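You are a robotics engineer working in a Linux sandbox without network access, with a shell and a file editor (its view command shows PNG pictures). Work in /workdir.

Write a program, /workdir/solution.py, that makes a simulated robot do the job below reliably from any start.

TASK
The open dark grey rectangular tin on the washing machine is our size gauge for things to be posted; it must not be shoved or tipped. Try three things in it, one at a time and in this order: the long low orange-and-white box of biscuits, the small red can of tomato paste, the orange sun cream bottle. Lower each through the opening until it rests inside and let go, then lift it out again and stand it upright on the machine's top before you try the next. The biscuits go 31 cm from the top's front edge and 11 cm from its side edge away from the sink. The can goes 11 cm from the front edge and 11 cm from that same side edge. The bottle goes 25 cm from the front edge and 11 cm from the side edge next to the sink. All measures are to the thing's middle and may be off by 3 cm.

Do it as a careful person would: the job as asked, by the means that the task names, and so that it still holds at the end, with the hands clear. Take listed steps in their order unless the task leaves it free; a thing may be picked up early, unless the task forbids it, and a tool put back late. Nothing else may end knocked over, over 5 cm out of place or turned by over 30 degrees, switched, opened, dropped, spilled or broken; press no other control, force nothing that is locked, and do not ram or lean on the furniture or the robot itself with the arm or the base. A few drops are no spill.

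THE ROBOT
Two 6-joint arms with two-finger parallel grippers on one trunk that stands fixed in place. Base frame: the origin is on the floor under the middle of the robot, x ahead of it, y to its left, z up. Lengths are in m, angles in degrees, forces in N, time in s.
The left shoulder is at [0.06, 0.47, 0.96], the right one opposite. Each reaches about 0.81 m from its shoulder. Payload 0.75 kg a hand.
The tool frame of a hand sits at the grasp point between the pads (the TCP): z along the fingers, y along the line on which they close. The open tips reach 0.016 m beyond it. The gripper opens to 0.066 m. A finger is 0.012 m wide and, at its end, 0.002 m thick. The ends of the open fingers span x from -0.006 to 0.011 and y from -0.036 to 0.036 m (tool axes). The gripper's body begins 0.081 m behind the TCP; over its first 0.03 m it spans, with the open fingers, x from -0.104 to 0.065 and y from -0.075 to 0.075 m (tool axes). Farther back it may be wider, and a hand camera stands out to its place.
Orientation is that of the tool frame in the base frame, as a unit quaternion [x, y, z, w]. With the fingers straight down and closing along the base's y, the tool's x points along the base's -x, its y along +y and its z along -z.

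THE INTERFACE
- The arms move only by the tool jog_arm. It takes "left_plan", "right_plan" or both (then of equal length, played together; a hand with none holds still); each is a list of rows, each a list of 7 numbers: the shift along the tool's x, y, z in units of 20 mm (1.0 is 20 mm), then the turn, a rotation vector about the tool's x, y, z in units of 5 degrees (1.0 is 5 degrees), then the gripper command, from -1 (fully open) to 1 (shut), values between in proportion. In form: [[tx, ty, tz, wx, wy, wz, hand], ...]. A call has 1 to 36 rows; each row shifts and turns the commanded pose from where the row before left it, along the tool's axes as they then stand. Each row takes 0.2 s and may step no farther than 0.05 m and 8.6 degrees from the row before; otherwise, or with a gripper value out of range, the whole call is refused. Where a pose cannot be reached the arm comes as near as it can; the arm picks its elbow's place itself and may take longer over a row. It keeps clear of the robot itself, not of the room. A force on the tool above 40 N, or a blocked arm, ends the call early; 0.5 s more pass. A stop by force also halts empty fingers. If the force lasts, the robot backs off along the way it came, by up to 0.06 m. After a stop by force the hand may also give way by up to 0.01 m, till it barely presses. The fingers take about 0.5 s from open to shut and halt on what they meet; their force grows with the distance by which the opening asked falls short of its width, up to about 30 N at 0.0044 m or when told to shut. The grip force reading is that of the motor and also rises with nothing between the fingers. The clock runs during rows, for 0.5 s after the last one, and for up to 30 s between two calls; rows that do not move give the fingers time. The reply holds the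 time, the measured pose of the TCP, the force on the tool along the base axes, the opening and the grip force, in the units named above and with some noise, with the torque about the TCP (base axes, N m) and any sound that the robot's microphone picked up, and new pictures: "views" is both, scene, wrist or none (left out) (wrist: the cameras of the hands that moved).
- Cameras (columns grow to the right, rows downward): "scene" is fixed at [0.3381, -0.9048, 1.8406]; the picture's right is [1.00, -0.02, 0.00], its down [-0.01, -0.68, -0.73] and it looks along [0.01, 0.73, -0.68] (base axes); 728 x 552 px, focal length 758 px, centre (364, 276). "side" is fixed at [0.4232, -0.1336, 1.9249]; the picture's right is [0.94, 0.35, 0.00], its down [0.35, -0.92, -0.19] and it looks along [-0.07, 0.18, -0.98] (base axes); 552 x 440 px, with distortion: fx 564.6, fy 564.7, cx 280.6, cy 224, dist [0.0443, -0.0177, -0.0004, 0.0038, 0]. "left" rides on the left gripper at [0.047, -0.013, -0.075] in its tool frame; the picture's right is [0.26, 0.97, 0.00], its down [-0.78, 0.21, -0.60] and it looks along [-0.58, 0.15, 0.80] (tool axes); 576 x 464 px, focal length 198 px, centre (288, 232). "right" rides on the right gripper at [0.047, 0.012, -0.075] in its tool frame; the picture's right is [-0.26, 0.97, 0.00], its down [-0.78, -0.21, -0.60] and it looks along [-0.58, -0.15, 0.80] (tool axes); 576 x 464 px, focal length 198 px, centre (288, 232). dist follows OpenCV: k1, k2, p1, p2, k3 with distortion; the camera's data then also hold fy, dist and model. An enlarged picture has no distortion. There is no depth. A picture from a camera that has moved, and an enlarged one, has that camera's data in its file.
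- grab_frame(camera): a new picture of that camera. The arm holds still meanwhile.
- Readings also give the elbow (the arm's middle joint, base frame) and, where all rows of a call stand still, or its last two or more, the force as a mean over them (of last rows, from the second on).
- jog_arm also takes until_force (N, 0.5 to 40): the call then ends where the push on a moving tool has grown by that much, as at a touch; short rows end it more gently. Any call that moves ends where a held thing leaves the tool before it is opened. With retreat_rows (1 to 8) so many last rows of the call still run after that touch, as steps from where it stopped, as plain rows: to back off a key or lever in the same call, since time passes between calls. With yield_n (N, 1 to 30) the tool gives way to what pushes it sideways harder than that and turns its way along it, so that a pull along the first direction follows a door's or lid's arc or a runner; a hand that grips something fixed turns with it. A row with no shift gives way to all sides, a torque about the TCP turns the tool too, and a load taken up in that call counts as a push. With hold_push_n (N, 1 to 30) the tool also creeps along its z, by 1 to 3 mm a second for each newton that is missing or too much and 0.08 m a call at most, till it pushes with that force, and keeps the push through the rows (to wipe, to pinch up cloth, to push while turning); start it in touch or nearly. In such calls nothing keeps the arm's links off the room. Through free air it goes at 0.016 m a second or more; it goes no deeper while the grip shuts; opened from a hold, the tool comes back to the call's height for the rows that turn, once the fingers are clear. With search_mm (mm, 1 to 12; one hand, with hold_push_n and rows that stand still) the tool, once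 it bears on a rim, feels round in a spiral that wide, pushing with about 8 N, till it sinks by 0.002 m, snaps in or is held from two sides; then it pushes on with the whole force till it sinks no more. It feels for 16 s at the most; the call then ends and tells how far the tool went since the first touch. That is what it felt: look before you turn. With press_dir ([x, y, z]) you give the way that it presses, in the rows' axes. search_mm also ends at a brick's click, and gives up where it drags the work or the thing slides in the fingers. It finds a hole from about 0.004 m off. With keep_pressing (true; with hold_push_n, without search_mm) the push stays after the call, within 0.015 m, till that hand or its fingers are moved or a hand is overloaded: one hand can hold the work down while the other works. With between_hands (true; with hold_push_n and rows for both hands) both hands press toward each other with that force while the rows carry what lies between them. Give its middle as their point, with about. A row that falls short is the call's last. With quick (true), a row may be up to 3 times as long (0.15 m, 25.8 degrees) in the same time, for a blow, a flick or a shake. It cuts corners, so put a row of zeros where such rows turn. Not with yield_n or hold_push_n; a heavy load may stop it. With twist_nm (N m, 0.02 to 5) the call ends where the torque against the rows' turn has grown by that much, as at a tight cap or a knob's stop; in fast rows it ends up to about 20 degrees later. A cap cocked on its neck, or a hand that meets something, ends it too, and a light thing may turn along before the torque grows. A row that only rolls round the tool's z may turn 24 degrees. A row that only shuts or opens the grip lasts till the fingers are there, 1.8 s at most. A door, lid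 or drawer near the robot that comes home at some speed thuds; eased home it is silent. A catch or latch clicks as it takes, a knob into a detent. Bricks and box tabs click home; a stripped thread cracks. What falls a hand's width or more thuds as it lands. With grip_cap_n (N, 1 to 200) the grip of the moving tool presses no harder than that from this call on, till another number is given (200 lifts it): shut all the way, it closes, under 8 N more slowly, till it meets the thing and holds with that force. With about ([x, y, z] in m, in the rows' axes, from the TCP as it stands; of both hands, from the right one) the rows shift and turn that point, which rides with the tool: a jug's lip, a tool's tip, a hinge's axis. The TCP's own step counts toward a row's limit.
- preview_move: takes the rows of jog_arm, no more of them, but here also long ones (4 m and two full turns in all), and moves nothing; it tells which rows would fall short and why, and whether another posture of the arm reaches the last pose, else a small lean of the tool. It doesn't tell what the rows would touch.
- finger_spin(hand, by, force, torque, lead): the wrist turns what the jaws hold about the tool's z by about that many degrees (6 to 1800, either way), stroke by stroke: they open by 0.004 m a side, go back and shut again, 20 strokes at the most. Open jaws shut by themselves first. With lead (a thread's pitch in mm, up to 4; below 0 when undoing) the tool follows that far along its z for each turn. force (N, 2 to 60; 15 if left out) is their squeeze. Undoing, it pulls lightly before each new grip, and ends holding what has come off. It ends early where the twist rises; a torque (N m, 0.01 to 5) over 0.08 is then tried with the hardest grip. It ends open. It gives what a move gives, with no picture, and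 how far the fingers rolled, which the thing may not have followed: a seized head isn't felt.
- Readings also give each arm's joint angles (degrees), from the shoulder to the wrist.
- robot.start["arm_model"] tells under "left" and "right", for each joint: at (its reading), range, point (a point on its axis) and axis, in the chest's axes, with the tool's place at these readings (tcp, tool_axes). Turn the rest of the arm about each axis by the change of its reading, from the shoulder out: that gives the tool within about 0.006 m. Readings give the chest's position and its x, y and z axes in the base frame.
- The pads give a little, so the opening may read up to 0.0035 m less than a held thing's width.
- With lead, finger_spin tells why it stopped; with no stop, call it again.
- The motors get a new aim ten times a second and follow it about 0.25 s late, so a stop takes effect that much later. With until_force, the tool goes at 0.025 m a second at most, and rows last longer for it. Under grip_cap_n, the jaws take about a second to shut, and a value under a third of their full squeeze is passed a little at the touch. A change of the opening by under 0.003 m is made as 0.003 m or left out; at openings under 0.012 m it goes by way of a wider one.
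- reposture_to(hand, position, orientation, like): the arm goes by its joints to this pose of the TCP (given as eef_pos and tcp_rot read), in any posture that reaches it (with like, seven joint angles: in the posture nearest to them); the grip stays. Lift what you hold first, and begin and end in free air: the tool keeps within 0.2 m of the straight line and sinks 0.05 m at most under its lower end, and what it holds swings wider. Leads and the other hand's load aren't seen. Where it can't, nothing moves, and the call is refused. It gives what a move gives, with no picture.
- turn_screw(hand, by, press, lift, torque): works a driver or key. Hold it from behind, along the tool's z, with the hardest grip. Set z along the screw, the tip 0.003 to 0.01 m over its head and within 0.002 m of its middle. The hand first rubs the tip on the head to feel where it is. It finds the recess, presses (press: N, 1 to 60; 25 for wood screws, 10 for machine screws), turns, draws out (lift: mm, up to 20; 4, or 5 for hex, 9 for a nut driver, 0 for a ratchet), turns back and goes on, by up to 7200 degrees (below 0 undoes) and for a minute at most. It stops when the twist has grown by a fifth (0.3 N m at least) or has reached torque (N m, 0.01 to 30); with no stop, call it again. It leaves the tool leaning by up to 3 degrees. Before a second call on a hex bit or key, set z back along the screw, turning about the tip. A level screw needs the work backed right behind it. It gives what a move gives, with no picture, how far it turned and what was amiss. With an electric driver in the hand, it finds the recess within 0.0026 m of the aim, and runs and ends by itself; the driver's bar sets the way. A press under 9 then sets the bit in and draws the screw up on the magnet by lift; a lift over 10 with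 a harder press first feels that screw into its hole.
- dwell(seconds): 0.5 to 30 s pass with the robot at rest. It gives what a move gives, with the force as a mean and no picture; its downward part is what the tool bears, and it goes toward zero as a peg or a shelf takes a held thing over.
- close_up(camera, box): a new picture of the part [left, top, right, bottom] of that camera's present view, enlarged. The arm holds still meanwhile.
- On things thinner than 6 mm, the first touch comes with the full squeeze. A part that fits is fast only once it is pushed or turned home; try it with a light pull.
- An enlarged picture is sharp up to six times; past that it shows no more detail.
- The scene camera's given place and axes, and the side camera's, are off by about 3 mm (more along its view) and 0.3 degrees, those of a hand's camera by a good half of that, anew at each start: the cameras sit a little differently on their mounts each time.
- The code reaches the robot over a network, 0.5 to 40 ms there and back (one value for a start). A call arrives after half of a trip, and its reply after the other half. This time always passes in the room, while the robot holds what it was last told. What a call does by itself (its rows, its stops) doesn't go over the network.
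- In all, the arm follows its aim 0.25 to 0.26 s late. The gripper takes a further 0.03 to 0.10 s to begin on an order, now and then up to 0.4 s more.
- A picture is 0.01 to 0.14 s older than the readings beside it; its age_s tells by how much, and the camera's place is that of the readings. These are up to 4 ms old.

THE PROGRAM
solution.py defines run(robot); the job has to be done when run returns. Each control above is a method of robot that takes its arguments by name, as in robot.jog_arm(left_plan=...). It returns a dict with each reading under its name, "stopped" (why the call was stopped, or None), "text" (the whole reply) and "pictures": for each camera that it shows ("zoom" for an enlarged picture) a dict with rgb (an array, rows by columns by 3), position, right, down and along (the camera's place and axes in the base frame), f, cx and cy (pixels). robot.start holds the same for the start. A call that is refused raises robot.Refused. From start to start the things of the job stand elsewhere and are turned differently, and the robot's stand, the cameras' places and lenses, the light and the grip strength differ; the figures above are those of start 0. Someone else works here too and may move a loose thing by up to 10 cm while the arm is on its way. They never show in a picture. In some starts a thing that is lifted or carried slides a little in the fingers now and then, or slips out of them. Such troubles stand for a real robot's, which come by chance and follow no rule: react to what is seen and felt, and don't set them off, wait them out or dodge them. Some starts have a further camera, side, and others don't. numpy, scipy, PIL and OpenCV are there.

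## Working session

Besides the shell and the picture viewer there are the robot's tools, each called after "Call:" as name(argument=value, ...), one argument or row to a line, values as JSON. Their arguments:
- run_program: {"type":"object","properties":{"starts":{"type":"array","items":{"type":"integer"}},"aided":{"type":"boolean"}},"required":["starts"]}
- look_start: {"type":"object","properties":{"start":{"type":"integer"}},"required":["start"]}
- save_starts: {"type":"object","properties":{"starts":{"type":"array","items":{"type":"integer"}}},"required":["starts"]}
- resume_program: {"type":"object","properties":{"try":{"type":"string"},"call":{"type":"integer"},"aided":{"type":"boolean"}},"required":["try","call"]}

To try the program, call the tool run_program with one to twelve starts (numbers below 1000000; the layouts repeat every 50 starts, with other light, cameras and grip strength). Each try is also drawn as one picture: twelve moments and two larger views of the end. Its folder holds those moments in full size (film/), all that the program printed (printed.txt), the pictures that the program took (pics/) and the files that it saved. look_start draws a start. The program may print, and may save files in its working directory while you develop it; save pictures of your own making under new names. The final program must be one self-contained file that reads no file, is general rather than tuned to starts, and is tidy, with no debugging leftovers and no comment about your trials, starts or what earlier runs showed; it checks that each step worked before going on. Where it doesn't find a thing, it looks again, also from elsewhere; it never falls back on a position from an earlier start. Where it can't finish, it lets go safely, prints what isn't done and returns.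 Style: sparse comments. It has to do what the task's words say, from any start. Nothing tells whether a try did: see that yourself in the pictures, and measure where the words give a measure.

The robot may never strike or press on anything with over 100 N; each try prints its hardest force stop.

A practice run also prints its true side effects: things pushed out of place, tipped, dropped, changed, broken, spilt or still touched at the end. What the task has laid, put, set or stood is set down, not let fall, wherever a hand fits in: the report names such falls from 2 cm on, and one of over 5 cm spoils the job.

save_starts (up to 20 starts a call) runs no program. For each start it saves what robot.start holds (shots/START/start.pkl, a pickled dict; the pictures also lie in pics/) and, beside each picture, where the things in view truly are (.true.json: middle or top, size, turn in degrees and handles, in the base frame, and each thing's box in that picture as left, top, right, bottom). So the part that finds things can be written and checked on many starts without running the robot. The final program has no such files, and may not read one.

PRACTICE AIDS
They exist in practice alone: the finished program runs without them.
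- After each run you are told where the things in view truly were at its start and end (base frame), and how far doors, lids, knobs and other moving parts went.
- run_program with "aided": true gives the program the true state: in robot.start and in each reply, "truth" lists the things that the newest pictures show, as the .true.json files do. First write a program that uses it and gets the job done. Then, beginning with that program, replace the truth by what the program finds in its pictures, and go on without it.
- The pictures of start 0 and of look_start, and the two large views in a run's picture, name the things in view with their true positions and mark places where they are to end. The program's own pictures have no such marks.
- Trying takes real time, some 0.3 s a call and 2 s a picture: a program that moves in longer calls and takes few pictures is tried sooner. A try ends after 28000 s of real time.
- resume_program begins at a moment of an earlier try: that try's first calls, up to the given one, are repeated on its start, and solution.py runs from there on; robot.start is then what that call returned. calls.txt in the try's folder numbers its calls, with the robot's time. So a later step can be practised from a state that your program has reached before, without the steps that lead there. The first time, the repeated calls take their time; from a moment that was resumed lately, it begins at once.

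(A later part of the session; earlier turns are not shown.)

```bash
cd /workdir; cat src/g_arm.py src/h_job.py tail.py
```

```text
# ---------------------------------------------------------------- arm control

LONGEST = 0.603  # the farthest that the wrist is ever sent
SAG = 0.025  # how far a rising arm may stay below its aim
SLACK = np.array([0, 1.8, -0.8, 0, 0, 0]) * DEG  # what friction swallows when the arm begins to rise


class Setback(Exception):
    """A step didn't work out; the job goes on from what is then seen."""


class Arm:
    def __init__(self, robot, world, hand):
        self.robot, self.world, self.hand, self.link = robot, world, hand, world.links[hand]
        self.aim = self.reading = read_pose(robot.start, hand)
        self.grip, self.squeeze, self.holding = -1.0, 200, None
        bearing = 75 * DEG * (-1 if hand == "left" else 1)
        self.rest = frame(self.link.shoulder + headings(bearing) @ (0.25, 0, 0.19), headings(bearing) @ DOWN)

    def note(self, reply):
        self.reading = read_pose(reply, self.hand)
        self.world.take_reading(self.hand, reply)

    def pose(self):
        return self.world.pose(self.hand)

    def press(self):
        """How far the hand stays above its aim."""
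        return self.reading[2, 3] - self.aim[2, 3]

    def play(self, aims):
        """Sends the arm through poses given as it reads them. Tells whether it ran to the end."""
        rows = []
        for aim in aims:
            change = gap(aim, self.aim)
            count = 1 + int(max(np.linalg.norm(change[:3]) / 0.025, np.linalg.norm(change[3:]) / (7 * DEG)))
            for _ in range(count):
                before, self.aim = self.aim, nudge(self.aim, change / count)
                step = inverse(before) @ self.aim
                rows.append(np.r_[step[:3, 3] / 0.02, turn_vector(step[:3, :3]) / (5 * DEG), self.grip].tolist())
        whole = True
        for first in range(0, len(rows), 36):
            reply = self.robot.jog_arm(**{self.hand + "_plan": rows[first:first + 36]}, grip_cap_n=self.squeeze)
            self.note(reply)
            if reply["stopped"]:
                whole = False
                break
        if not whole or (np.abs(gap(self.aim, self.reading)) > spread(25, 25, 50, 9, 9, 9)).any():
            self.aim, whole = self.reading, False
        self.check_hold()
        return whole

    def check_hold(self):
        if self.holding and self.world.width[self.hand] < thickness(self.holding) - 0.012:
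            name, self.holding = self.holding, None
            self.world.forget(name)
            raise Setback(f"the {name} slipped out of the fingers")

    def open_to(self, width):
        self.holding, self.grip = None, float(np.clip(1 - 2 * width / OPEN, -1, 1))
        self.play([self.aim] * 3)

    def shut(self, squeeze):
        self.grip, self.squeeze = 1.0, squeeze
        self.play([self.aim] * 7)

    def cloud(self):
        points = [hand_cloud(self.hand, self.world.width[self.hand])]
        if self.holding:
            in_hand = inverse(self.pose()) @ self.world.pose(self.holding)
            points.append(padded(apply(in_hand, thing_cloud(self.holding)[:, :3]), 0))
        return np.concatenate(points)

    def pivot(self):
        if not self.holding:
            return PAD
        return carried(inverse(self.pose()) @ self.world.pose(self.holding), -HALF[self.holding] * UP)

    def route(self, goal, hover):
        """Poses that lead up, across and to at least hover above goal, at the lowest level that is clear."""
        world, pivot, cloud, best = self.world, self.pivot(), self.cloud(), (-np.inf, None)
        start, end = carried(self.pose(), pivot)[2], carried(goal, pivot)[2]
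        all_known = len(world.things()) == len(SOLIDS)
        for level in np.arange(0.88 if all_known else 1.02, 1.11, 0.015):
            rise = raised(self.link, self.pose(), pivot, np.linspace(0, max(level - start, 0), 4))[0]
            a, b = self.link.angles(np.array([rise[-1], raised(self.link, goal, pivot, max(level - end, hover))[0]]))
            count = 2 + int(np.abs((b - a) * (2, 2, 1, 1, 1, 0.7)).max() / (5 * DEG))
            across = np.array([self.link.pose(angles) for angles in np.linspace(a, b, count)])
            if "top" not in world.base:
                return [*rise[1:], *across[1:]]
            low = frame(-SAG * UP) @ across
            room = min(clearance(world, low, cloud, self.holding).min(), room_clearance(world, low, cloud).min())
            if room > best[0] + 0.002:
                best = room, [*(rise[1:] if level > start else ()), *across[1:]]
            if room > 0.018:
                break
        return best[1]

    def travel(self, goal, hover=0.0):
        for _ in range(3):
            path = np.array([self.world.as_read(self.hand, pose) for pose in self.route(goal, hover)])
            if self.play(raised(self.link, path, self.pivot(), 0, LONGEST)[0]):
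                return
        raise Setback(f"the {self.hand} arm was stopped on its way")

    def park(self):
        if np.linalg.norm(gap(self.rest, self.pose())[:3]) > 0.06:
            self.travel(self.rest)

    def height(self, goal):
        return carried(self.pose(), self.pivot())[2] - carried(goal, self.pivot())[2]

    def creep(self, goal, height, touch=False):
        """Follows the line over goal to a height in shrinking steps, steering by the readings."""
        pivot, now = self.pivot(), self.height(goal)
        way, idle, extra, free = np.sign(height - now), 0.0, 0, self.aim

        def wanted(level):
            return self.world.as_read(self.hand, raised(self.link, goal, pivot, level)[0])

        for count in range(30):
            error, left, aim = gap(wanted(now), self.reading), (height - now) * way, self.aim
            aside = max(np.linalg.norm(error[:2]), 0.06 * np.linalg.norm(error[3:]))
            if left > 0.001:
                step = left + 0.003 if way > 0 else max(left / 2.2, 0.002, min(2 * idle, left + 0.002))
                step = min(step, 0.025, 0.004 if aside > 0.005 and not idle else 1)
            elif aside < 0.002 or extra == 3 or way > 0 or touch:
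                return
            else:
                step, extra = 0.0, extra + 1
            if way > 0 and count == 0 and self.press() > -0.008:
                aim, step = self.link.pose(self.link.angles(aim) + SLACK), min(step, 0.01)
            change = gap(wanted(now + way * step), wanted(now)) + error * (0.8, 0.8, 0.8, 0.5, 0.5, 0.5)
            self.play([raised(self.link, nudge(aim, change), pivot, 0, LONGEST)[0]])
            before, now = now, self.height(goal)
            if (now - before) * way < 0.35 * step:
                idle += step
            else:
                idle, free = 0.0, self.aim
            if touch and now < 0.007 and (self.press() > 0.014 or idle > 0.005 + 2 * max(now, 0)):
                self.play([free])
                return
            if way < 0 and self.press() > 0.016:
                self.play([frame(0.02 * UP) @ self.aim])
                raise Setback(f"the {self.hand} hand met something {now - height:.3f} m early")
        raise Setback(f"the {self.hand} arm doesn't follow")


# ---------------------------------------------------------------- the job

SQUEEZE = {"biscuits": 16, "can": 200, "bottle": 200}
BODY_TOP = {"biscuits": 0.0375, "can": 0.035, "bottle": 0.036}  # above the middle


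class Job:
    def __init__(self, robot):
        self.robot, self.world = robot, World(robot.start)
        self.arms = {hand: Arm(robot, self.world, hand) for hand in HANDS}
        self.fixed = [camera for camera in ("scene", "side") if camera in robot.start["pictures"]]
        self.seen_at = {hand: self.world.pose(hand) for hand in HANDS}
        self.tried = set()

    # ------------------------------------------------------------ looking

    def window(self, camera):
        """The part of a fixed camera's picture that shows the top and what stands on it."""
        picture = self.robot.start["pictures"][camera]
        corners = apply(self.world.pose("top"), block((-TOP_DEPTH / 2 - 0.03, -TOP_WIDTH / 2 - 0.03, -0.02),
                                                      (TOP_DEPTH / 2 + 0.03, TOP_WIDTH / 2 + 0.03, 0.12)))
        local = (corners - picture["position"]) @ np.column_stack([picture[key] for key in ("right", "down", "along")])
        uv = picture["f"] * local[:, :2] / local[:, 2:] + (picture["cx"], picture["cy"])
        size = picture["rgb"].shape[1::-1]
        return np.clip([uv.min(0), uv.max(0)], 0, size).astype(int).ravel().tolist()

    def views(self, hand):
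        reply, pictures = self.robot.dwell(seconds=0.5), {}
        for arm in self.arms.values():
            arm.note(reply)
            arm.check_hold()
        for camera in self.fixed + [hand] * bool(hand):
            if camera in self.fixed and "top" in self.world.base:
                pictures[camera] = self.robot.close_up(camera=camera, box=self.window(camera))["pictures"]["zoom"]
            else:
                pictures[camera] = self.robot.grab_frame(camera=camera)["pictures"][camera]
        return [self.world.view(camera, picture, reply) for camera, picture in pictures.items()]

    def look(self, hand=None):
        """Brings the world up to date from the fixed cameras and one hand's camera."""
        world, views = self.world, self.views(hand)
        for side in HANDS:
            moved = min(np.linalg.norm(gap(world.pose(side), self.seen_at[side]) * (1, 1, 1, 0.2, 0.2, 0.2)), 0.3)
            world.loosen(side, spread(1.5, 1.5, 1.5, 0.4, 0.4, 0.4) * np.sqrt(moved / 0.15))
            self.seen_at[side] = world.pose(side)
        for name in world.things():
            if name != "top":
                world.loosen(name, spread(1.5, 1.5, 1.5, 2, 2, 2) if world.holder[name] else standing_doubt(name, 1, 0.7))
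        return update(world, views)

    def survey(self, names, thorough=False):
        """Looks with the arms out of the way, then with the hands' cameras from more and more places."""
        for arm in self.arms.values():
            arm.park()
        self.look()
        spots = itertools.product(((0.08, 0.14), (0.16, 0.22), (0.12, 0.02)), HANDS)
        for count, ((x, y), hand) in enumerate(spots):
            if all(name in self.world.base for name in names) and count >= 2 * thorough:
                return
            top = self.world.base.get("top", frame((0.52, 0.05, TOP_Z)))
            place = carried(top, np.array([x - TOP_DEPTH / 2, y if hand == "left" else -y, 0.28]))
            self.arms[other_hand(hand)].park()
            self.arms[hand].travel(frame(place, DOWN))
            self.look(hand)
        missing = [name for name in names if name not in self.world.base]
        if missing:
            raise RuntimeError("not found: " + ", ".join(missing))

    def layout(self):
        back = inverse(self.world.pose("top"))
        return {name: back @ self.world.pose(name) for name in self.world.things() if not self.world.holder[name]}

    def changed(self, layout):
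        now = self.layout()
        return now.keys() != layout.keys() or any(
            (np.abs(gap(now[name], layout[name])) > spread(12, 12, 12, 9, 9, 9)).any() for name in now)

    # ------------------------------------------------------------ handling

    def take(self, move):
        world, arm, name, layout = self.world, self.arms[move.hand], move.name, self.layout()

        def grasp():
            return world.pose(name) @ move.grasp

        def check():
            self.look(move.hand)
            if self.changed(layout):
                raise Setback("things stand otherwise than planned for")

        level = carried(move.grasp, PAD)[2]
        self.arms[other_hand(move.hand)].park()
        arm.open_to(OPEN)
        arm.travel(grasp(), HALF[name][2] - level + 0.05)
        check()
        arm.creep(grasp(), HALF[name][2] - level + 0.018)
        check()
        arm.creep(grasp(), BODY_TOP[name] - level)
        if over_tin(world, world.pose(name)[:3, 3]):
            arm.open_to(thickness(name) + PLAY)
        check()
        arm.creep(grasp(), 0)
        arm.shut(SQUEEZE[name])
        if abs(world.width[move.hand] - thickness(name) + 0.002) > 0.006:
            raise Setback(f"the fingers didn't close on the {name}")
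        world.attach(name, move.hand)
        arm.holding = name

    def rim_height(self, arm, goal):
        """How far above goal the held thing is just clear of the tin's rim."""
        heights = np.arange(0.09, 0.16, 0.002)
        poses = raised(arm.link, goal, arm.pivot(), heights)[0] @ inverse(arm.pose()) @ self.world.pose(arm.holding)
        return heights[np.abs(foot(arm.holding, poses)[:, 2] - RIM - 0.011).argmin()]

    def lift(self, arm):
        start, inside = arm.pose(), over_tin(self.world, self.world.pose(arm.holding)[:3, 3])
        arm.creep(start, 0.025)
        self.look(arm.hand)
        if inside:
            arm.creep(start, self.rim_height(arm, start))
            self.look(arm.hand)

    def set_down(self, move):
        world, arm, name, inside = self.world, self.arms[move.hand], move.name, move.target.kind == "tin"

        def goal():
            return move.place(world) @ inverse(world.pose(name)) @ arm.pose()

        def as_planned():
            self.look(move.hand)
            slid = np.abs(gap(inverse(world.pose(name)) @ arm.pose(), move.grasp)) > spread(15, 15, 15, 7, 7, 7)
            return not slid.any() and not self.changed(layout)

        for _ in range(4):
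            layout = self.layout()
            move.adapt(world)
            entry = self.rim_height(arm, goal()) if inside else 0.025
            arm.travel(goal(), entry + SAG)
            if not as_planned():
                continue
            for height in (entry, 0.06, 0.022) if inside else (entry,):
                arm.creep(goal(), height)
                if not as_planned():
                    arm.creep(arm.pose(), max(entry - arm.height(goal()), 0))
                    break
            else:
                break
        else:
            raise Setback(f"no steady way down for the {name}")
        for _ in range(2):
            arm.creep(goal(), -0.003, touch=True)
            self.look(move.hand)
            if arm.height(goal()) < 0.005:
                return
        raise Setback(f"the {name} doesn't come to rest")

    def let_go(self, arm):
        name = arm.holding
        self.world.detach(name)
        arm.open_to(thickness(name) + PLAY if over_tin(self.world, self.world.pose(name)[:3, 3]) else OPEN)
        self.withdraw(arm)

    def withdraw(self, arm):
        """Lifts the hand straight up till the fingers are above what stands near them."""
        world, tips = self.world, carried(arm.pose(), PAD)
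        tops = [world.pose(name)[2, 3] + half_height(name, world.pose(name)[:3, :3]) for name in world.things()
                if name != "top" and distance_to(name, carried(inverse(world.pose(name)), tips)) < 0.05]
        rise = max(tops, default=0) + 0.02 - tips[2]
        if rise > 0:
            arm.creep(arm.pose(), rise)

    def misplacement(self, name):
        return np.linalg.norm(self.layout()[name][:2, 3] - GOALS[name])

    def done(self, name):
        return (name in self.tried and name in self.layout() and self.misplacement(name) < 0.024
                and self.world.pose(name)[2, 2] > 0.9 and not over_tin(self.world, self.world.pose(name)[:3, 3]))

    def gauge(self, name):
        world, detour_cost = self.world, 3
        for _ in range(12):
            try:
                if not all(needed in world.base for needed in ("top", "tin", name)):
                    self.survey(("top", "tin", name))
                if self.done(name):
                    return True
                move = plan_move(world, Target("goal" if name in self.tried else "tin", name), detour_cost)
                arm = self.arms[move.hand]
                self.take(move)
                self.lift(arm)
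                self.set_down(move)
                self.let_go(arm)
                self.look(move.hand)
                if move.target.kind == "tin" and name in world.base and over_tin(world, world.pose(name)[:3, 3]):
                    self.tried.add(name)
                detour_cost = 25 if move.target.kind == "halfway" else 3
            except Setback as setback:
                print(f"Setback with the {name}: {setback}")
                self.recover()
        return False

    def recover(self):
        for arm in self.arms.values():
            if arm.holding:
                raise RuntimeError("holding")
            if arm.grip > 0:
                arm.open_to(0.058)
            self.withdraw(arm)


def run(robot):
    job = Job(robot)
    job.survey(("top", "tin", *GOALS), thorough=True)
    for name in GOALS:
        if not job.gauge(name):
            break
    for arm in job.arms.values():
        arm.park()
    job.look()
    print("Done:", [name for name in GOALS if job.done(name)])


# ================= DEV TAIL
import pickle, time, traceback
np.set_printoptions(precision=1, suppress=True, linewidth=200)
NAMES={'box of biscuits':'biscuits','tin':'can','sun cream bottle':'bottle','biscuit tin':'tin','box of cocoa':'cocoa'}
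U=np.array([1e3]*3+[1/DEG]*3)
LOG=open('log.txt','w'); TRUE={}; CLOCK=[0]; LOOKS=[]; CALLS=[0]
def log(*a): print(*a,file=LOG,flush=True)
class Spy:
    def __init__(s,r): s.r=r; s.start=r.start; s.Refused=r.Refused; s.pics={}; s.take(r.start)
    def take(s,r):
        if 'time_s' in r: CLOCK[0]=r['time_s']
        T=r.get('truth') or []
        for t in (T.get('things',[]) if isinstance(T,dict) else T):
            if t['name'] in NAMES: TRUE[NAMES[t['name']]]=t
    def __getattr__(s,n):
        def f(**k):
            r=getattr(s.r,n)(**k); s.take(r); CALLS[0]+=1
            if n=='dwell': s.reply={a:b for a,b in r.items() if a!='pictures'}; s.pics={}
            if n in('close_up','grab_frame'):
                p=dict(list(r['pictures'].values())[0]); p['rgb']=cv2.imencode('.png',p['rgb'])[1]; s.pics[k['camera']]=p
            if n=='jog_arm':
                odd=[l for l in r['text'].split('\n') if not l.startswith(('time_s','left_','right_','chest')) and 'joints allow' not in l]
                if r['stopped'] or odd: log('   !! call',CALLS[0],r['stopped'],odd); print('!!',CLOCK[0],r['stopped'],str(odd)[:200])
                s.last=r
            return r
        return f
_play=Arm.play
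def play(s,aims):
    try: return _play(s,aims)
    finally:
        r=s.robot.last
        log('    c%d t%.1f %s n%d tcp'%(CALLS[0],CLOCK[0],s.hand[0],len(aims)),s.pose()[:3,3]*1e3,'lag',gap(s.reading,s.aim)*U,'str %.3f w %.1f gf %.0f'%(s.link.stretch(s.aim),s.world.width[s.hand]*1e3,r[s.hand+'_grip_force']),'F',r[s.hand+'_wrist_force'])
Arm.play=play
_creep=Arm.creep
def creep(s,goal,height,touch=False):
    log('  creep from %.1f to %.1f'%(s.height(goal)*1e3,height*1e3)); n=CALLS[0]
    _creep(s,goal,height,touch); h=s.height(goal)
    log('  crept to %.1f (%.1f) in %d, off'%(h*1e3,height*1e3,CALLS[0]-n),gap(s.pose(),raised(s.link,goal,s.pivot(),h)[0])*U)
Arm.creep=creep
_update=update
def update(w,views):
    t=time.process_time(); prior=w.copy(); prior.angles=dict(w.angles); prior.width=dict(w.width); old={n:w.pose(n) for n in w.things()+list(HANDS)}
    sup=_update(w,views)
    state={k:v for k,v in prior.__dict__.items() if k not in('links','last')}
    LOOKS.append(dict(state=state,reply=SPY.reply,pics=SPY.pics,true=dict(TRUE),t=CLOCK[0],call=CALLS[0]))
    out=''
    for n in w.things():
        s=sup.get(n,(0,0)); out+=' | %s%s %.0f/%.2f'%(n[:3],'*'*bool(w.holder[n]),*s)
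        if n in TRUE:
            t_=TRUE[n];P=w.pose(n);e=(P[:3,3]-t_['centre'])*1e3;out+=' e(%.0f %.0f %.0f'%tuple(e)
            if n not in ROUND: out+=' %.1fd'%((np.arctan2(P[1,0],P[0,0])/DEG-t_['yaw']+90)%180-90)
            if w.holder[n]: out+=' tilt %.0f/%.0f'%(np.arccos(min(P[2,2],1))/DEG,t_.get('tilt',0))
            out+=')'
    h=views[-1].camera
    log('LOOK %d c%d t%.1f cpu %.1f'%(len(LOOKS)-1,CALLS[0],CLOCK[0],time.process_time()-t),h,(str(gap(w.pose(h),old[h])*U)+' %.0f/%.2f'%sup.get(h+' eye',(0,0))) if h in HANDS else '',out)
    if 'tin' in TRUE: log('     true tin',TRUE['tin']['centre'],TRUE['tin']['yaw'])
    return sup
_plan=plan_move
def plan_move(w,target,dc):
    m=_plan(w,target,dc);b=m.best
    s='PLAN c%d t%.0f %s %s %s cost %.1f roll %.0f pitch %.0f depth %.0f'%(CALLS[0],CLOCK[0],m.name,m.target.kind,m.hand,m.cost,*b[4:6]/DEG,(HALF[m.name][2]-b[7])*1e3)
    log(s); return m
_run=run
def run(robot):
    global SPY
    SPY=Spy(robot)
    try: _run(SPY)
    except Exception: print(traceback.format_exc()[-900:]); log(traceback.format_exc())
    finally:
        st={k:v for k,v in robot.start.items() if k!='pictures'}
        pickle.dump((st,LOOKS),open('looks.pkl','wb'))
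```

```bash
cd /workdir; cat src/f_plan.py
```

```text
# ---------------------------------------------------------------- planning

REACH = 0.596  # from the shoulder to the wrist
DOWN = np.diag([-1.0, 1, -1])
PAD = np.array([0.0025, 0, 0.01])  # where the fingers touch, in tool axes
PLAY = 0.009  # how much wider than a thing the fingers stand around it
RIM = TOP_Z + TIN_HEIGHT
GRIP_LEVELS = {"biscuits": (0.015, 0.029), "can": (0.012, 0.025), "bottle": (0.008, 0.026)}  # above the middle
ANGLE_LIMITS = np.array([(-110, 13, 0, -110, 28, -130), (110, 120, 145, 110, 116, 130)]) * DEG


def thickness(name):
    return 2 * HALF[name][1]


def padded(points, radius):
    return np.c_[points, np.full(len(points), radius)]


def hand_cloud(hand, width):
    """Points on the gripper, each with a radius."""
    parts = [padded(Solid(finger_rings(width, side)[[0, 1, 2, 4]], PLAIN, 0.008).points, 0) for side in (1, -1)]
    for low, high in (*HAND_BLOCKS, HAND_CAMERA[hand]):
        points = grid(*(np.linspace(a, b, 2 + int((b - a) / 0.028)) for a, b in zip(low, high)))
        parts.append(padded(points[((points == low) | (points == high)).any(1)], 0.006))
    return np.concatenate(parts)


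def thing_cloud(name):
    x, y, z = HALF[name]
    return padded(np.concatenate([circle(x, level)[::2] if name in ROUND else rectangle(x, y, level)
                                  for level in np.linspace(-z, z, 5)]
                                 + ([] if name in ROUND else [grid(np.linspace(-x, x, 9), (-y, y), [-z])])), 0)


def clearance(world, poses, cloud, skip, inside=False):
    """For each pose of a cloud, its distance from the things; inside tells that it goes down into the tin."""
    points, radii = cloud[:, :3].astype(np.float32), cloud[:, 3].astype(np.float32)
    span = np.linalg.norm(points, axis=1).max() + 0.04
    least = np.full(len(poses), 0.1)
    for name in set(world.things()) - {"top", skip}:
        local = (inverse(world.pose(name)) @ poses).astype(np.float32)
        near = distance_to(name, local[:, :3, 3]) < span
        local = apply(local[near], points)
        if name == "tin" and inside:
            wall = (TIN_HALF - TIN_WALL - np.abs(local[..., :2])).min(-1)
            above = local[..., 2] - TIN_HEIGHT / 2
            away = np.hypot(np.maximum(wall, 0), np.maximum(above, 0)) + np.minimum(np.maximum(wall, above), 0)
        else:
            away = distance_to(name, local)
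        least[near] = np.minimum(least[near], (away - radii).min(1))
    return least


def room_clearance(world, poses, cloud):
    """The same for the machine's top, the wall behind it and the sink unit beside it."""
    x, y, z = np.moveaxis(apply(inverse(world.pose("top")) @ poses, cloud[:, :3]), -1, 0)
    sink = np.maximum(y + TOP_WIDTH / 2 + 0.02, np.minimum(z - 0.13, np.maximum(y + 0.42, -0.1 - x)))
    return (np.minimum.reduce([z, TOP_DEPTH / 2 + 0.05 - x, sink]) - cloud[:, 3]).min(1)


def crowding(distance):
    return 24 * np.exp(-np.maximum(distance, -0.02) / 0.004) + 3 * np.exp(-distance / 0.015)


def raised(link, tools, pivot, heights, reach=REACH):
    """Tool poses lifted straight up, and how far they must lean about a point in the hand to stay in reach."""
    tools = frame(np.asarray(heights)[..., None] * UP) @ tools
    centre = carried(tools, pivot)
    wrist, home = carried(tools, -link.hand * UP) - centre, link.shoulder - centre
    a, b = np.linalg.norm(wrist, axis=-1), np.linalg.norm(home, axis=-1)
    allowed = np.arccos(np.clip((a * a + b * b - reach ** 2) / (2 * a * b), -1, 1))
    lean = np.maximum(np.arccos(np.clip((wrist * home).sum(-1) / (a * b), -1, 1)) - allowed, 0)
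    return frame(centre, turn(unit(np.cross(wrist, home)) * lean[..., None])) @ frame(-centre) @ tools, lean


def foot(name, poses):
    """The point under the middle of a thing, level with its lowest part."""
    return poses[..., :3, 3] - half_height(name, poses[..., :3, :3])[..., None] * UP


def strain(link, name, poses, grasps):
    """The cost, for the arm alone, of holding a thing at these poses and of lifting it from there."""
    tools, pivot = poses @ grasps, carried(inverse(poses @ grasps), foot(name, poses))
    cost = 0.5 * ramp(link.stretch(tools), 0.54, REACH) ** 2
    for height, easy in ((0, 1.0), (0.125, 11)):
        lifted, lean = raised(link, tools, pivot, height)
        angles = link.angles(lifted)
        beyond = np.maximum(np.maximum(ANGLE_LIMITS[0] - angles, angles - ANGLE_LIMITS[1]), 0)
        cost += (lean / (easy * DEG)) ** 2 + ((beyond / (2 * DEG)) ** 2).sum(-1) + 0.1 * angles[:, 5] ** 2
    return cost


def tightness(world, hand, name, poses, grasps, inside):
    """The least clearance met in taking or leaving a thing at these poses."""
    link, tools = world.links[hand], poses @ grasps
    pivot = carried(inverse(tools), foot(name, poses))
    wide, shut = hand_cloud(hand, thickness(name) + PLAY), hand_cloud(hand, thickness(name))
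    own = apply(grasps, wide[wide[:, 3] > 0, :3])
    least = [room_clearance(world, tools, wide), distance_to(name, own).min(1) - 0.004,
             clearance(world, tools, wide, name, inside)]
    for height in (0, 0.035, 0.07, 0.1):
        lifted = raised(link, tools, pivot, height)[0]
        least.append(clearance(world, lifted @ inverse(grasps), thing_cloud(name), name, inside))
        if height == 0.035:
            least.append(clearance(world, lifted, shut, name, inside))
    return np.minimum.reduce(least)


def evolve(cost, low, high, rounds=9):
    """The cheapest parameters found between the bounds. cost may skip rows that it knows to exceed a limit."""
    random = np.random.default_rng(0)
    pool, costs, limit = np.zeros((0, len(low))), np.zeros(0), 60
    fresh = random.uniform(low, high, (3000, len(low)))
    for step in range(rounds):
        pool, costs = np.r_[pool, fresh], np.r_[costs, cost(fresh, limit)]
        best = np.argsort(costs)[:60 - 5 * step]
        pool, costs, limit = pool[best], costs[best], costs[best[-1]]
        parents = pool[random.integers(len(pool), size=600)]
        change = random.normal(size=parents.shape) * (random.random(parents.shape) < 0.4)
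        fresh = np.clip(parents + change * (high - low) * 0.25 * 0.72 ** step, low, high)
    return pool[0], costs[0]


class Target:
    """A region of the top or of the tin's floor where a thing may be stood."""

    def __init__(self, kind, name):
        self.kind, self.name, self.anchor = kind, name, "tin" if kind == "tin" else "top"
        self.centre = np.array(GOALS[name]) if kind == "goal" else np.zeros(2)
        self.half = {"tin": TIN_HALF - HALF[name][:2], "goal": np.full(2, 0.018),
                     "halfway": np.array([TOP_DEPTH, TOP_WIDTH]) / 2 - HALF[name][0] - 0.03}[kind]

    def poses(self, world, spots):
        """Upright poses from rows of x, y and heading."""
        anchor, heading = world.pose(self.anchor), spots[..., 2]
        if self.kind == "tin" and self.name not in ROUND:
            heading = np.round(heading / np.pi) * np.pi
        places = carried(anchor, (self.centre + spots[..., :2]) @ np.eye(2, 3))
        return resting(world, self.name, places, anchor[:3, :3] @ headings(heading))

    def cost(self, world, hand, spots, poses):
        if self.kind != "halfway":
            return (np.linalg.norm(spots[:, :2], axis=1) / (0.008 if self.kind == "goal" else 0.03)) ** 2
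        way = (poses[:, :3, 3] - world.links[other_hand(hand)].shoulder)[:, :2]
        askew = 0 if self.name in ROUND else 3 * (unit(way) * poses[:, :2, 1]).sum(1) ** 2
        return (np.maximum(np.linalg.norm(way, axis=1) - 0.5, 0) / 0.06) ** 2 + askew


class Move:
    """One hand taking a thing from where it is to a target: the grasp, the spot and what they cost."""

    def __init__(self, world, hand, target):
        self.hand, self.name, self.target = hand, target.name, target
        along = 0 if self.name in ROUND else 0.03
        low = np.r_[-target.half, -np.pi, -np.pi, -10 * DEG, -10 * DEG, -along, GRIP_LEVELS[self.name][0]]
        high = np.r_[target.half, np.pi, np.pi, 10 * DEG, 62 * DEG, along, GRIP_LEVELS[self.name][1]]
        best, self.cost = evolve(lambda rows, limit: self.rate(world, rows, limit), low, high)
        self.best = best  # DEV
        self.grasp, self.spot = self.grasps(best[None])[0], self.spots(best[None])[0]

    def grasps(self, rows):
        """Tool poses in the thing's axes."""
        heading, roll, pitch, along, level = rows[:, 3:].T
        if self.name not in ROUND:
            heading = np.round(heading / np.pi) * np.pi
        axes = Rotation.from_euler("ZXY", np.c_[heading, roll, -pitch]).as_matrix() @ DOWN
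        return frame(np.c_[along, 0 * along, level] - axes @ PAD, axes)

    def spots(self, rows):
        return rows[:, :3] - rows[:, 3:4] * UP * (self.name in ROUND)

    def rate(self, world, rows, limit):
        roll, pitch, along, level = rows[:, 4:].T
        cost = ((roll / (4 * DEG)) ** 2 + (pitch / (30 * DEG)) ** 2 + (along / 0.012) ** 2
                + (1 if self.name == "bottle" else 6) * ramp(level, *GRIP_LEVELS[self.name]) ** 2)
        return self.rate_ends(world, self.grasps(rows), self.spots(rows), cost, limit, True)

    def rate_ends(self, world, grasps, spots, cost, limit, both):
        places = self.target.poses(world, spots)
        ends = [(places, self.target.kind == "tin")]
        if both:
            now = world.pose(self.name)
            ends.append((np.broadcast_to(now, places.shape), over_tin(world, now[:3, 3])))
        cost = cost + self.target.cost(world, self.hand, spots, places)
        cost += sum(strain(world.links[self.hand], self.name, poses, grasps) for poses, _ in ends)
        hopeful = np.argsort(cost)[:300]
        hopeful = hopeful[cost[hopeful] < limit]
        extra = np.full(len(cost), 1e4)
        extra[hopeful] = sum(crowding(tightness(world, self.hand, self.name, poses[hopeful], grasps[hopeful], inside))
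                             for poses, inside in ends)
        return cost + extra

    def adapt(self, world):
        """Chooses the spot anew for the way the thing lies in the hand."""
        self.grasp = inverse(world.pose(self.name)) @ world.pose(self.hand)
        high = np.r_[self.target.half, np.pi]
        self.spot, self.cost = evolve(lambda spots, limit: self.rate_ends(
            world, np.broadcast_to(self.grasp, (len(spots), 4, 4)), spots, 0, limit, False), -high, high, 6)

    def place(self, world):
        return self.target.poses(world, self.spot)


def plan_move(world, target, detour_cost):
    """The next move toward a target: straight there, or halfway for the other hand to go on."""
    best = min((Move(world, hand, target) for hand in HANDS), key=lambda move: move.cost)
    total = best.cost
    for hand in HANDS:
        if total < detour_cost + 8:
            break
        first = Move(world, hand, Target("halfway", target.name))
        if first.cost + detour_cost < total:
            later = world.copy()
            later.put(target.name, first.place(world), np.ones(6))
            both = first.cost + detour_cost + Move(later, other_hand(hand), target).cost
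            if both < total:
                best, total = first, both
    return best
```

```bash
cd /workdir; cat src/d_world.py src/e_find.py
```

```text
# ---------------------------------------------------------------- the world as far as it is known

BLOCKS = (*SOLIDS, "scene", "side", *(hand + part for hand in HANDS for part in ("", " eye", " joints")))
PART = {name: slice(6 * k, 6 * k + 6) for k, name in enumerate(BLOCKS)}
WORTH = np.array([0.35, 1, 1, 1, 1, 2])  # how much an edge of each paint says about a thing being there


def spread(*sizes):
    """Standard deviations given in mm and degrees."""
    return np.array(sizes, float) * np.repeat([0.001, DEG], 3)


def standing_doubt(name, mm, degrees):
    return spread(mm, mm, 0.03, 0.02, 0.02, 0.02 if name in ROUND else degrees)


class World:
    """Poses of things, hands and cameras with their joint uncertainty, refined by fitting edges to pictures."""

    def __init__(self, start):
        self.base, self.holder, self.angles, self.width = {}, {}, {}, {}
        self.x, self.cov = np.zeros(6 * len(BLOCKS)), np.eye(6 * len(BLOCKS)) * 1e-8
        self.links = {hand: Linkage(start["arm_model"][hand], start["chest position"]) for hand in HANDS}
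        for hand in HANDS:
            self.put(hand, frame(), spread(4, 4, 3, 0.3, 0.3, 0.3))
            self.take_reading(hand, start)
            # The joints' zero errors are large, but they nearly cancel at the fingertips.
            tool, joints = self.links[hand].chain(self.angles[hand])
            shifts = np.cross(joints[:, 0], tool[:3, 3] - joints[:, 1]).T
            info = np.diag((np.array([2, 1.5, 2, 5, 2, 4]) * DEG) ** -2) + shifts.T @ shifts / 0.008 ** 2
            self.cov[PART[hand + " joints"], PART[hand + " joints"]] = np.linalg.inv(info)

    def copy(self):
        twin = copy.copy(self)
        twin.base, twin.holder, twin.x, twin.cov = dict(self.base), dict(self.holder), self.x.copy(), self.cov.copy()
        return twin

    def adopt(self, twin):
        self.base, self.holder, self.x, self.cov = twin.base, twin.holder, twin.x, twin.cov

    def take_reading(self, hand, reply):
        self.angles[hand] = self.links[hand].angles(read_pose(reply, hand))
        self.width[hand] = reply[hand + "_grip_width"]

    def put(self, name, pose, doubt, holder=None):
        part = PART[name]
        self.base[name], self.holder[name] = pose, holder
        self.x[part] = self.cov[part, :] = self.cov[:, part] = 0
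        self.cov[part, part] = np.diag(doubt ** 2)

    def forget(self, name):
        self.base.pop(name, None)
        self.holder[name] = None

    def attach(self, name, hand):
        """Takes a thing as held from now on; the closing fingers have drawn it to their middle."""
        local = inverse(self.pose(hand)) @ self.pose(name)
        local[1, 3] -= (local[:3, 3] + local[:3, 2] * (local[:3, 2] @ (PAD - local[:3, 3])))[1]
        self.put(name, local, spread(2.5, 1.5, 2.5, 3, 3, 3), hand)

    def detach(self, name):
        pose = self.pose(name)
        tilt = np.cross(pose[:3, 2], UP)
        if pose[2, 2] < 0.7:
            tilt = np.cross(UP, unit(pose[:3, 2] * (1, 1, 0))) * pose[2, 2]
        axes = turn(unit(tilt) * np.arcsin(np.linalg.norm(tilt))) @ pose[:3, :3]
        self.put(name, resting(self, name, pose[:3, 3], axes), standing_doubt(name, 3, 3))

    def loosen(self, name, doubt):
        self.cov[PART[name], PART[name]] += np.diag(doubt ** 2)

    def chain(self, hand):
        return self.links[hand].chain(self.angles[hand] + self.x[PART[hand + " joints"]])

    def pose(self, name):
        own = nudge(self.chain(name)[0] if name in HANDS else self.base[name], self.x[PART[name]])
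        return self.pose(self.holder[name]) @ own if self.holder[name] else own

    def as_read(self, hand, pose):
        """What the readings tell when the hand truly is at pose."""
        link = self.links[hand]
        return link.pose(link.angles(nudge(pose, -self.x[PART[hand]])) - self.x[PART[hand + " joints"]])

    def twists(self, name):
        """How a body's shift (at the base origin) and turn follow from the state."""
        holder = self.holder[name]
        out = self.twists(holder) if holder else np.zeros((6, len(self.x)))
        axes = self.pose(holder)[:3, :3] if holder else np.eye(3)
        lever = np.cross(self.pose(name)[:3, 3], axes.T).T
        out[:, PART[name]] = np.block([[axes, lever], [np.zeros((3, 3)), axes]])
        if name in HANDS:
            joints = self.chain(name)[1]
            out[:, PART[name + " joints"]] = np.c_[np.cross(joints[:, 1], joints[:, 0]), joints[:, 0]].T
        return out

    def unsure(self, hand):
        turns = self.twists(hand)[3:]
        return np.trace(turns @ self.cov @ turns.T) > (2 * DEG) ** 2

    def things(self):
        return [name for name in SOLIDS if name in self.base]

    def view(self, camera, picture, reply):
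        """Takes in a picture and masks the robot's own parts in it."""
        view = View(camera, picture)
        if view.eye not in self.base and camera in HANDS:
            mount = inverse(read_pose(reply, camera)) @ view.given
            self.put(view.eye, mount, spread(1.5, 1.5, 1.5, 0.2, 0.2, 0.2), camera)
        elif view.eye not in self.base:
            self.put(view.eye, view.given, spread(3.5, 3.5, 3.5, 0.35, 0.35, 0.35))
        back = inverse(self.pose(view.eye))
        for hand in HANDS:
            parts = finger_parts(self.width[hand]) if hand == camera else hand_parts(hand, self.width[hand])
            parts = [apply(self.pose(hand), part) for part in parts]
            if hand != camera:
                tool, joints = self.chain(hand)
                spine = (joints[0, 1] - 0.13 * UP, *joints[[0, 2, 4], 1], tool[:3, 3] - 0.14 * tool[:3, 2])
                parts += [np.r_[a + BALL * radius, b + BALL * radius]
                          for a, b, radius in zip(spine, spine[1:], (0.085, 0.065, 0.055, 0.048))]
            view.cover([apply(back, part) for part in parts], 5)
        return view

    def cast(self, camera, points, owner=None, solid=None):
        """The part of the way from the camera to each point that no other thing hides."""
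        out = np.full(len(points), np.inf)
        for name in self.things():
            if name == "top" or name == owner == "tin":
                continue
            back = inverse(self.pose(name))
            eye, local = (back @ camera)[:3, 3], apply(back, points)
            near = np.linalg.norm(np.cross(unit(local - eye), eye), axis=1) < np.linalg.norm(HALF[name]) + 0.003
            for other in TIN_WALLS if name == "tin" else SOLIDS[name]:
                if other is not solid and near.any():
                    met = other.cast(eye, local[near], -0.001 if name == owner else 0.0015)
                    out[near] = np.minimum(out[near], met)
        return out

    def measure(self, view, width):
        """Edge points of all known things in a view, with candidates for where the picture has them."""
        camera, tables = self.pose(view.eye), []
        bodies = [(name, solid) for name in self.things() for solid in SOLIDS[name]]
        if view.camera in HANDS:
            bodies += [(view.camera, Solid(finger_rings(self.width[view.camera], side)[:3], DARK)) for side in (1, -1)]
        for name, solid in bodies:
            local = inverse(camera) @ self.pose(name)
            m = outline_in(view, solid, local[None])
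            free = np.ones_like(view.free) if name in HANDS else view.free
            keep = (view.pixel(free, m["uv"]) > 0) & (self.cast(camera, apply(camera, m["points"]), name, solid) >= 1)
            if name in HANDS:
                keep &= apply(inverse(local), m["points"])[:, 2] > FINGER[2, 0] + 0.002
            if not keep.any():
                continue
            m = rows_of(m, keep)
            depth = m["points"][:, 2:]
            slope = np.c_[m["normals"], -(m["normals"] * m["points"][:, :2] / depth).sum(1)] * view.f / depth
            slope = slope @ camera[:3, :3].T
            m["jacobian"] = (np.c_[slope, np.cross(apply(camera, m["points"]), slope)]
                             @ (self.twists(name) - self.twists(view.eye)))
            m["doubt"] = np.sqrt(((m["jacobian"] @ self.cov) * m["jacobian"]).sum(1))
            m["noise"] = np.hypot(0.5, np.linalg.norm(slope, axis=1) * (0.0012 if name == "top" else 0.0005))
            reach = np.clip(3 * width * m["doubt"] + 3 * m["noise"] + 2, 4, 60)
            m["offsets"], m["strength"] = view.edges_across(m["uv"], m["normals"], m["paint"], reach, free)
            m["share"] = m["length"] / (0.15 if name == "top" else 0.04) * ramp(view.f / depth[:, 0], 150, 700)
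            m["name"], m["camera"] = np.repeat(name, keep.sum()), np.repeat(view.camera, keep.sum())
            tables.append(m)
        return tables

    def fit(self, views, guess=None):
        """Refines the state. Tells, for each thing and camera, how much outline showed and what part of it matched."""
        prior, stiffness = self.x.copy(), np.linalg.inv(self.cov)
        stages = (1, 0.7, 0.5, 0.35), (0.35, 0.25, 0.18, 0.12, 0.08), (0.08, 0.04, 0, 0)
        if guess is not None:
            self.x, stages = guess.copy(), stages[1:]
        for widths in stages:
            tables = [table for view in views for table in self.measure(view, widths[0])]
            if not tables:
                self.x = prior
                return {}
            m = {key: np.concatenate([table[key] for table in tables]) for key in tables[0]}
            step = np.zeros_like(prior)
            for width in np.repeat(widths, 3):
                sigma = np.hypot(width * m["doubt"], 1.5 * m["noise"])
                misses = m["offsets"] - (m["jacobian"] @ step)[:, None]
                like = m["strength"] * np.exp(-0.5 * (misses / sigma[:, None]) ** 2)
                like /= like.sum(1, keepdims=True) + 0.15
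                weight = m["share"] / (m["noise"] ** 2 + (0.3 * width * m["doubt"]) ** 2)
                info = stiffness + (m["jacobian"].T * weight * like.sum(1)) @ m["jacobian"]
                pull = m["jacobian"].T @ (weight * (like * m["offsets"]).sum(1)) - stiffness @ (self.x - prior)
                step = np.linalg.solve(info, pull)
            self.x += step
        self.cov = np.linalg.inv(info)
        self.last = dict(m, like=like, step=step)  # DEV
        shown, matched = m["share"] * WORTH[m["paint"]] + 1e-9, np.minimum(like.sum(1) / 0.8, 1)
        groups = {name: m["name"] == name for name in self.things()}
        groups.update({view.eye: (m["camera"] == view.camera) & (m["name"] != view.camera) for view in views})
        return {name: (shown @ rows, np.average(matched, weights=shown * rows))
                for name, rows in groups.items() if rows.any()}

    def refit(self, view):
        """The state that suits a hand's picture best, out of fits begun from many places."""
        random, results = np.random.default_rng(0), []
        for draw in range(14):
            trial = self.copy()
            guess = self.x + np.linalg.cholesky(self.cov) @ random.normal(size=len(self.x)) if draw else None
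            shown, matched = trial.fit([view], guess).get(view.eye, (0, 0))
            surprise = (trial.x - self.x) @ np.linalg.solve(self.cov, trial.x - self.x)
            results.append((shown * (matched - 0.5) - 0.05 * surprise, trial.x))
        return max(results, key=lambda result: result[0])[1]

    def scores(self, name, poses, view, slack):
        """Rough evidence in one view for the thing standing at each pose, give or take slack."""
        camera, levels = self.pose(view.eye), channels(view.rgb)
        pixels = grid(*(np.arange(1, n, 3) for n in view.size))
        rays = np.c_[(pixels - view.centre) / view.f, np.ones(len(pixels))]
        depth = self.cast(camera, apply(camera, rays)).reshape(len(range(1, view.size[0], 3)), -1).T
        depth = cv2.resize(np.minimum(depth, 9), tuple(view.size.tolist()), interpolation=cv2.INTER_NEAREST) * view.free
        total = np.zeros(len(poses))
        for solid, first in itertools.product(SOLIDS[name], range(0, len(poses), 4000)):
            m = outline_in(view, solid, inverse(camera) @ poses[first:first + 4000], 3)
            m = rows_of(m, view.pixel(depth, m["uv"]) > m["points"][:, 2])
            scale = view.f / m["points"][:, 2]
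            across = m["normals"] * np.maximum(slack * scale, 2)[:, None]
            inside, outside = view.pixel(levels, m["uv"] - across), view.pixel(levels, m["uv"] + across)
            cue = edge_cue(m["paint"], inside, outside)
            cue *= np.where(m["paint"] == PLAIN, ramp(np.abs(inside - outside)[:, 0], 0.03, 0.25), 1)
            weight = m["length"] * WORTH[m["paint"]] * ramp(scale, 150, 700)
            total += np.bincount(m["which"] + first, weight * (cue - 0.3), len(poses))
        return total

    def search(self, name, poses, views, slack, doubt):
        """The best supported of the poses, refined: a world with the thing in it, and the thing's support."""
        if not len(poses):
            return self, (0, 0)
        total = sum(self.scores(name, poses, view, slack) for view in views)
        best, support = self, (0, 0)
        for _ in range(4):
            pose = poses[total.argmax()]
            if total.max() <= 0:
                break
            total[np.abs(poses - pose).max(1) @ [2, 2, 2, 50] < 1] = 0
            trial = self.copy()
            trial.put(name, pose, doubt(pose))
            shown, matched = trial.fit(views).get(name, (0, 0))
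            if shown * (matched - 0.4) > support[0] * (support[1] - 0.4):
                best, support = trial, (shown, matched)
        return best, support


# ---------------------------------------------------------------- finding things

GOOD_MATCH = {"tin": 0.7, "biscuits": 0.7, "can": 0.5, "bottle": 0.6, "cocoa": 0.45}


def distance_to(name, local):
    """Signed distance from points, in a thing's own axes, to that thing taken as solid."""
    half = HALF[name].astype(local.dtype)
    x, y, z = np.moveaxis(np.abs(local), -1, 0)
    sides = (np.hypot(x, y) - half[0], z - half[2]) if name in ROUND else (x - half[0], y - half[1], z - half[2])
    return np.sqrt(sum(np.maximum(side, 0) ** 2 for side in sides)) + np.minimum(np.maximum.reduce(sides), 0)


def over_tin(world, places):
    if "tin" not in world.base:
        return np.zeros(np.shape(places)[:-1], bool)
    tin = world.pose("tin")
    return (np.abs((places - tin[:3, 3]) @ tin[:3, :2]) < TIN_HALF).all(-1)


def half_height(name, axes):
    sizes = np.abs(axes[..., 2, :]) * HALF[name]
    return np.hypot(sizes[..., 0], sizes[..., 1]) + sizes[..., 2] if name in ROUND else sizes.sum(-1)


def resting(world, name, places, axes):
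    """Poses of a thing with these axes that rests on the top, or on the tin's floor, at these places."""
    poses = frame(places, axes)
    floor = TOP_Z + TIN_FLOOR * (name != "tin" and over_tin(world, poses[..., :3, 3]))
    poses[..., 2, 3] = floor + half_height(name, axes)
    return poses


def find_top(world, views):
    x, y, heading = grid(np.arange(0.38, 0.75, 0.014), np.arange(-0.25, 0.36, 0.014), np.arange(-3, 4) * 3 * DEG).T
    poses = frame(np.c_[x, y, np.full(len(x), TOP_Z)], headings(heading))
    return world.search("top", poses, views, 0.014, lambda pose: spread(10, 10, 0.3, 0.03, 0.03, 2))


def find_thing(world, name, views, fallen=False, near=None):
    """Searches the top, or the part of it near a place, for a thing that stands or has fallen over."""
    pitch = 0.006 if name == "can" and not fallen else 0.008 if name in ROUND else 0.011
    spots = grid(np.arange(-TOP_DEPTH / 2, TOP_DEPTH / 2, pitch), np.arange(-TOP_WIDTH / 2, TOP_WIDTH / 2, pitch), [0])
    spots = apply(world.pose("top"), spots)
    if near is not None:
        spots = spots[np.linalg.norm((spots - near)[:, :2], axis=1) < 0.125]
    for other in world.things():
        if other != "top" and not world.holder[other]:
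            away = distance_to(other, apply(inverse(world.pose(other)), spots + 0.02 * UP))
            spots = spots[(away > 0.6 * HALF[name].min()) | ((away < -0.015) & (other == "tin" and name != "cocoa"))]
    if not fallen:
        axes = headings([0] if name in ROUND else np.arange(0, 180, 10) * DEG)
    elif name in ROUND:
        axes = headings(np.arange(0, 360, 15) * DEG) @ turn([0, np.pi / 2, 0])
    else:
        axes = np.concatenate([headings(np.arange(0, 180, 12) * DEG) @ turn(tip * np.pi / 2) for tip in np.eye(3)[:2]])
    poses = resting(world, name, spots[:, None], axes[None]).reshape(-1, 4, 4)
    doubt = spread(6, 6, 0.5, 0.1, 0.1, 8) if fallen else standing_doubt(name, 6, 5)
    return world.search(name, poses, views, 0.7 * pitch, lambda pose: doubt)


def evidence(support):
    return support[0] * (support[1] - 0.4)


def relock(world, views):
    """Fits the world to the views, taking more pains where a hand's camera may be far from where it is thought."""
    before, wrist = world.copy(), views[-1]
    support = world.fit(views)
    if wrist.camera in HANDS and (before.unsure(wrist.camera) or support.get(wrist.eye, (0, 1))[1] < 0.6):
        before.loosen(wrist.camera, spread(2, 2, 2, 0.7, 0.7, 0.7))
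        guess = before.refit(wrist)
        world.adopt(before)
        support = world.fit(views, guess)
    return support


def update(world, views):
    """Fits the world to new pictures, and searches for what has moved or is missing."""
    if "top" not in world.base:
        found, (shown, matched) = find_top(world, views)
        if shown < 4 or matched < 0.62:
            return {}
        world.adopt(found)
    before = world.copy()
    support = relock(world, views)
    for name in HALF:
        shown, matched = support.get(name, (0, 0))
        known, held = name in world.base, world.holder.get(name)
        if known and (shown < 2.5 or matched > GOOD_MATCH[name]):
            continue
        trial, found = before.copy(), world.copy()
        if held:
            trial.loosen(name, spread(10, 2, 10, 5, 15, 5))
            better = trial.copy().fit(views).get(name, (0, 0))
        else:
            trial.forget(name)
            found.forget(name)
            found, better = find_thing(found, name, views, near=world.pose(name)[:3, 3] if known else None)
        if better[0] > 2.5 and better[1] > 0.5 and evidence(better) > 1.2 * evidence((shown, matched)) + 0.3:
            if not held:
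                trial.put(name, found.pose(name), standing_doubt(name, 5, 3))
        elif held or not known or matched > 0.3:
            continue
        before = trial
        world.adopt(before.copy())
        support = relock(world, views)
    return support
```

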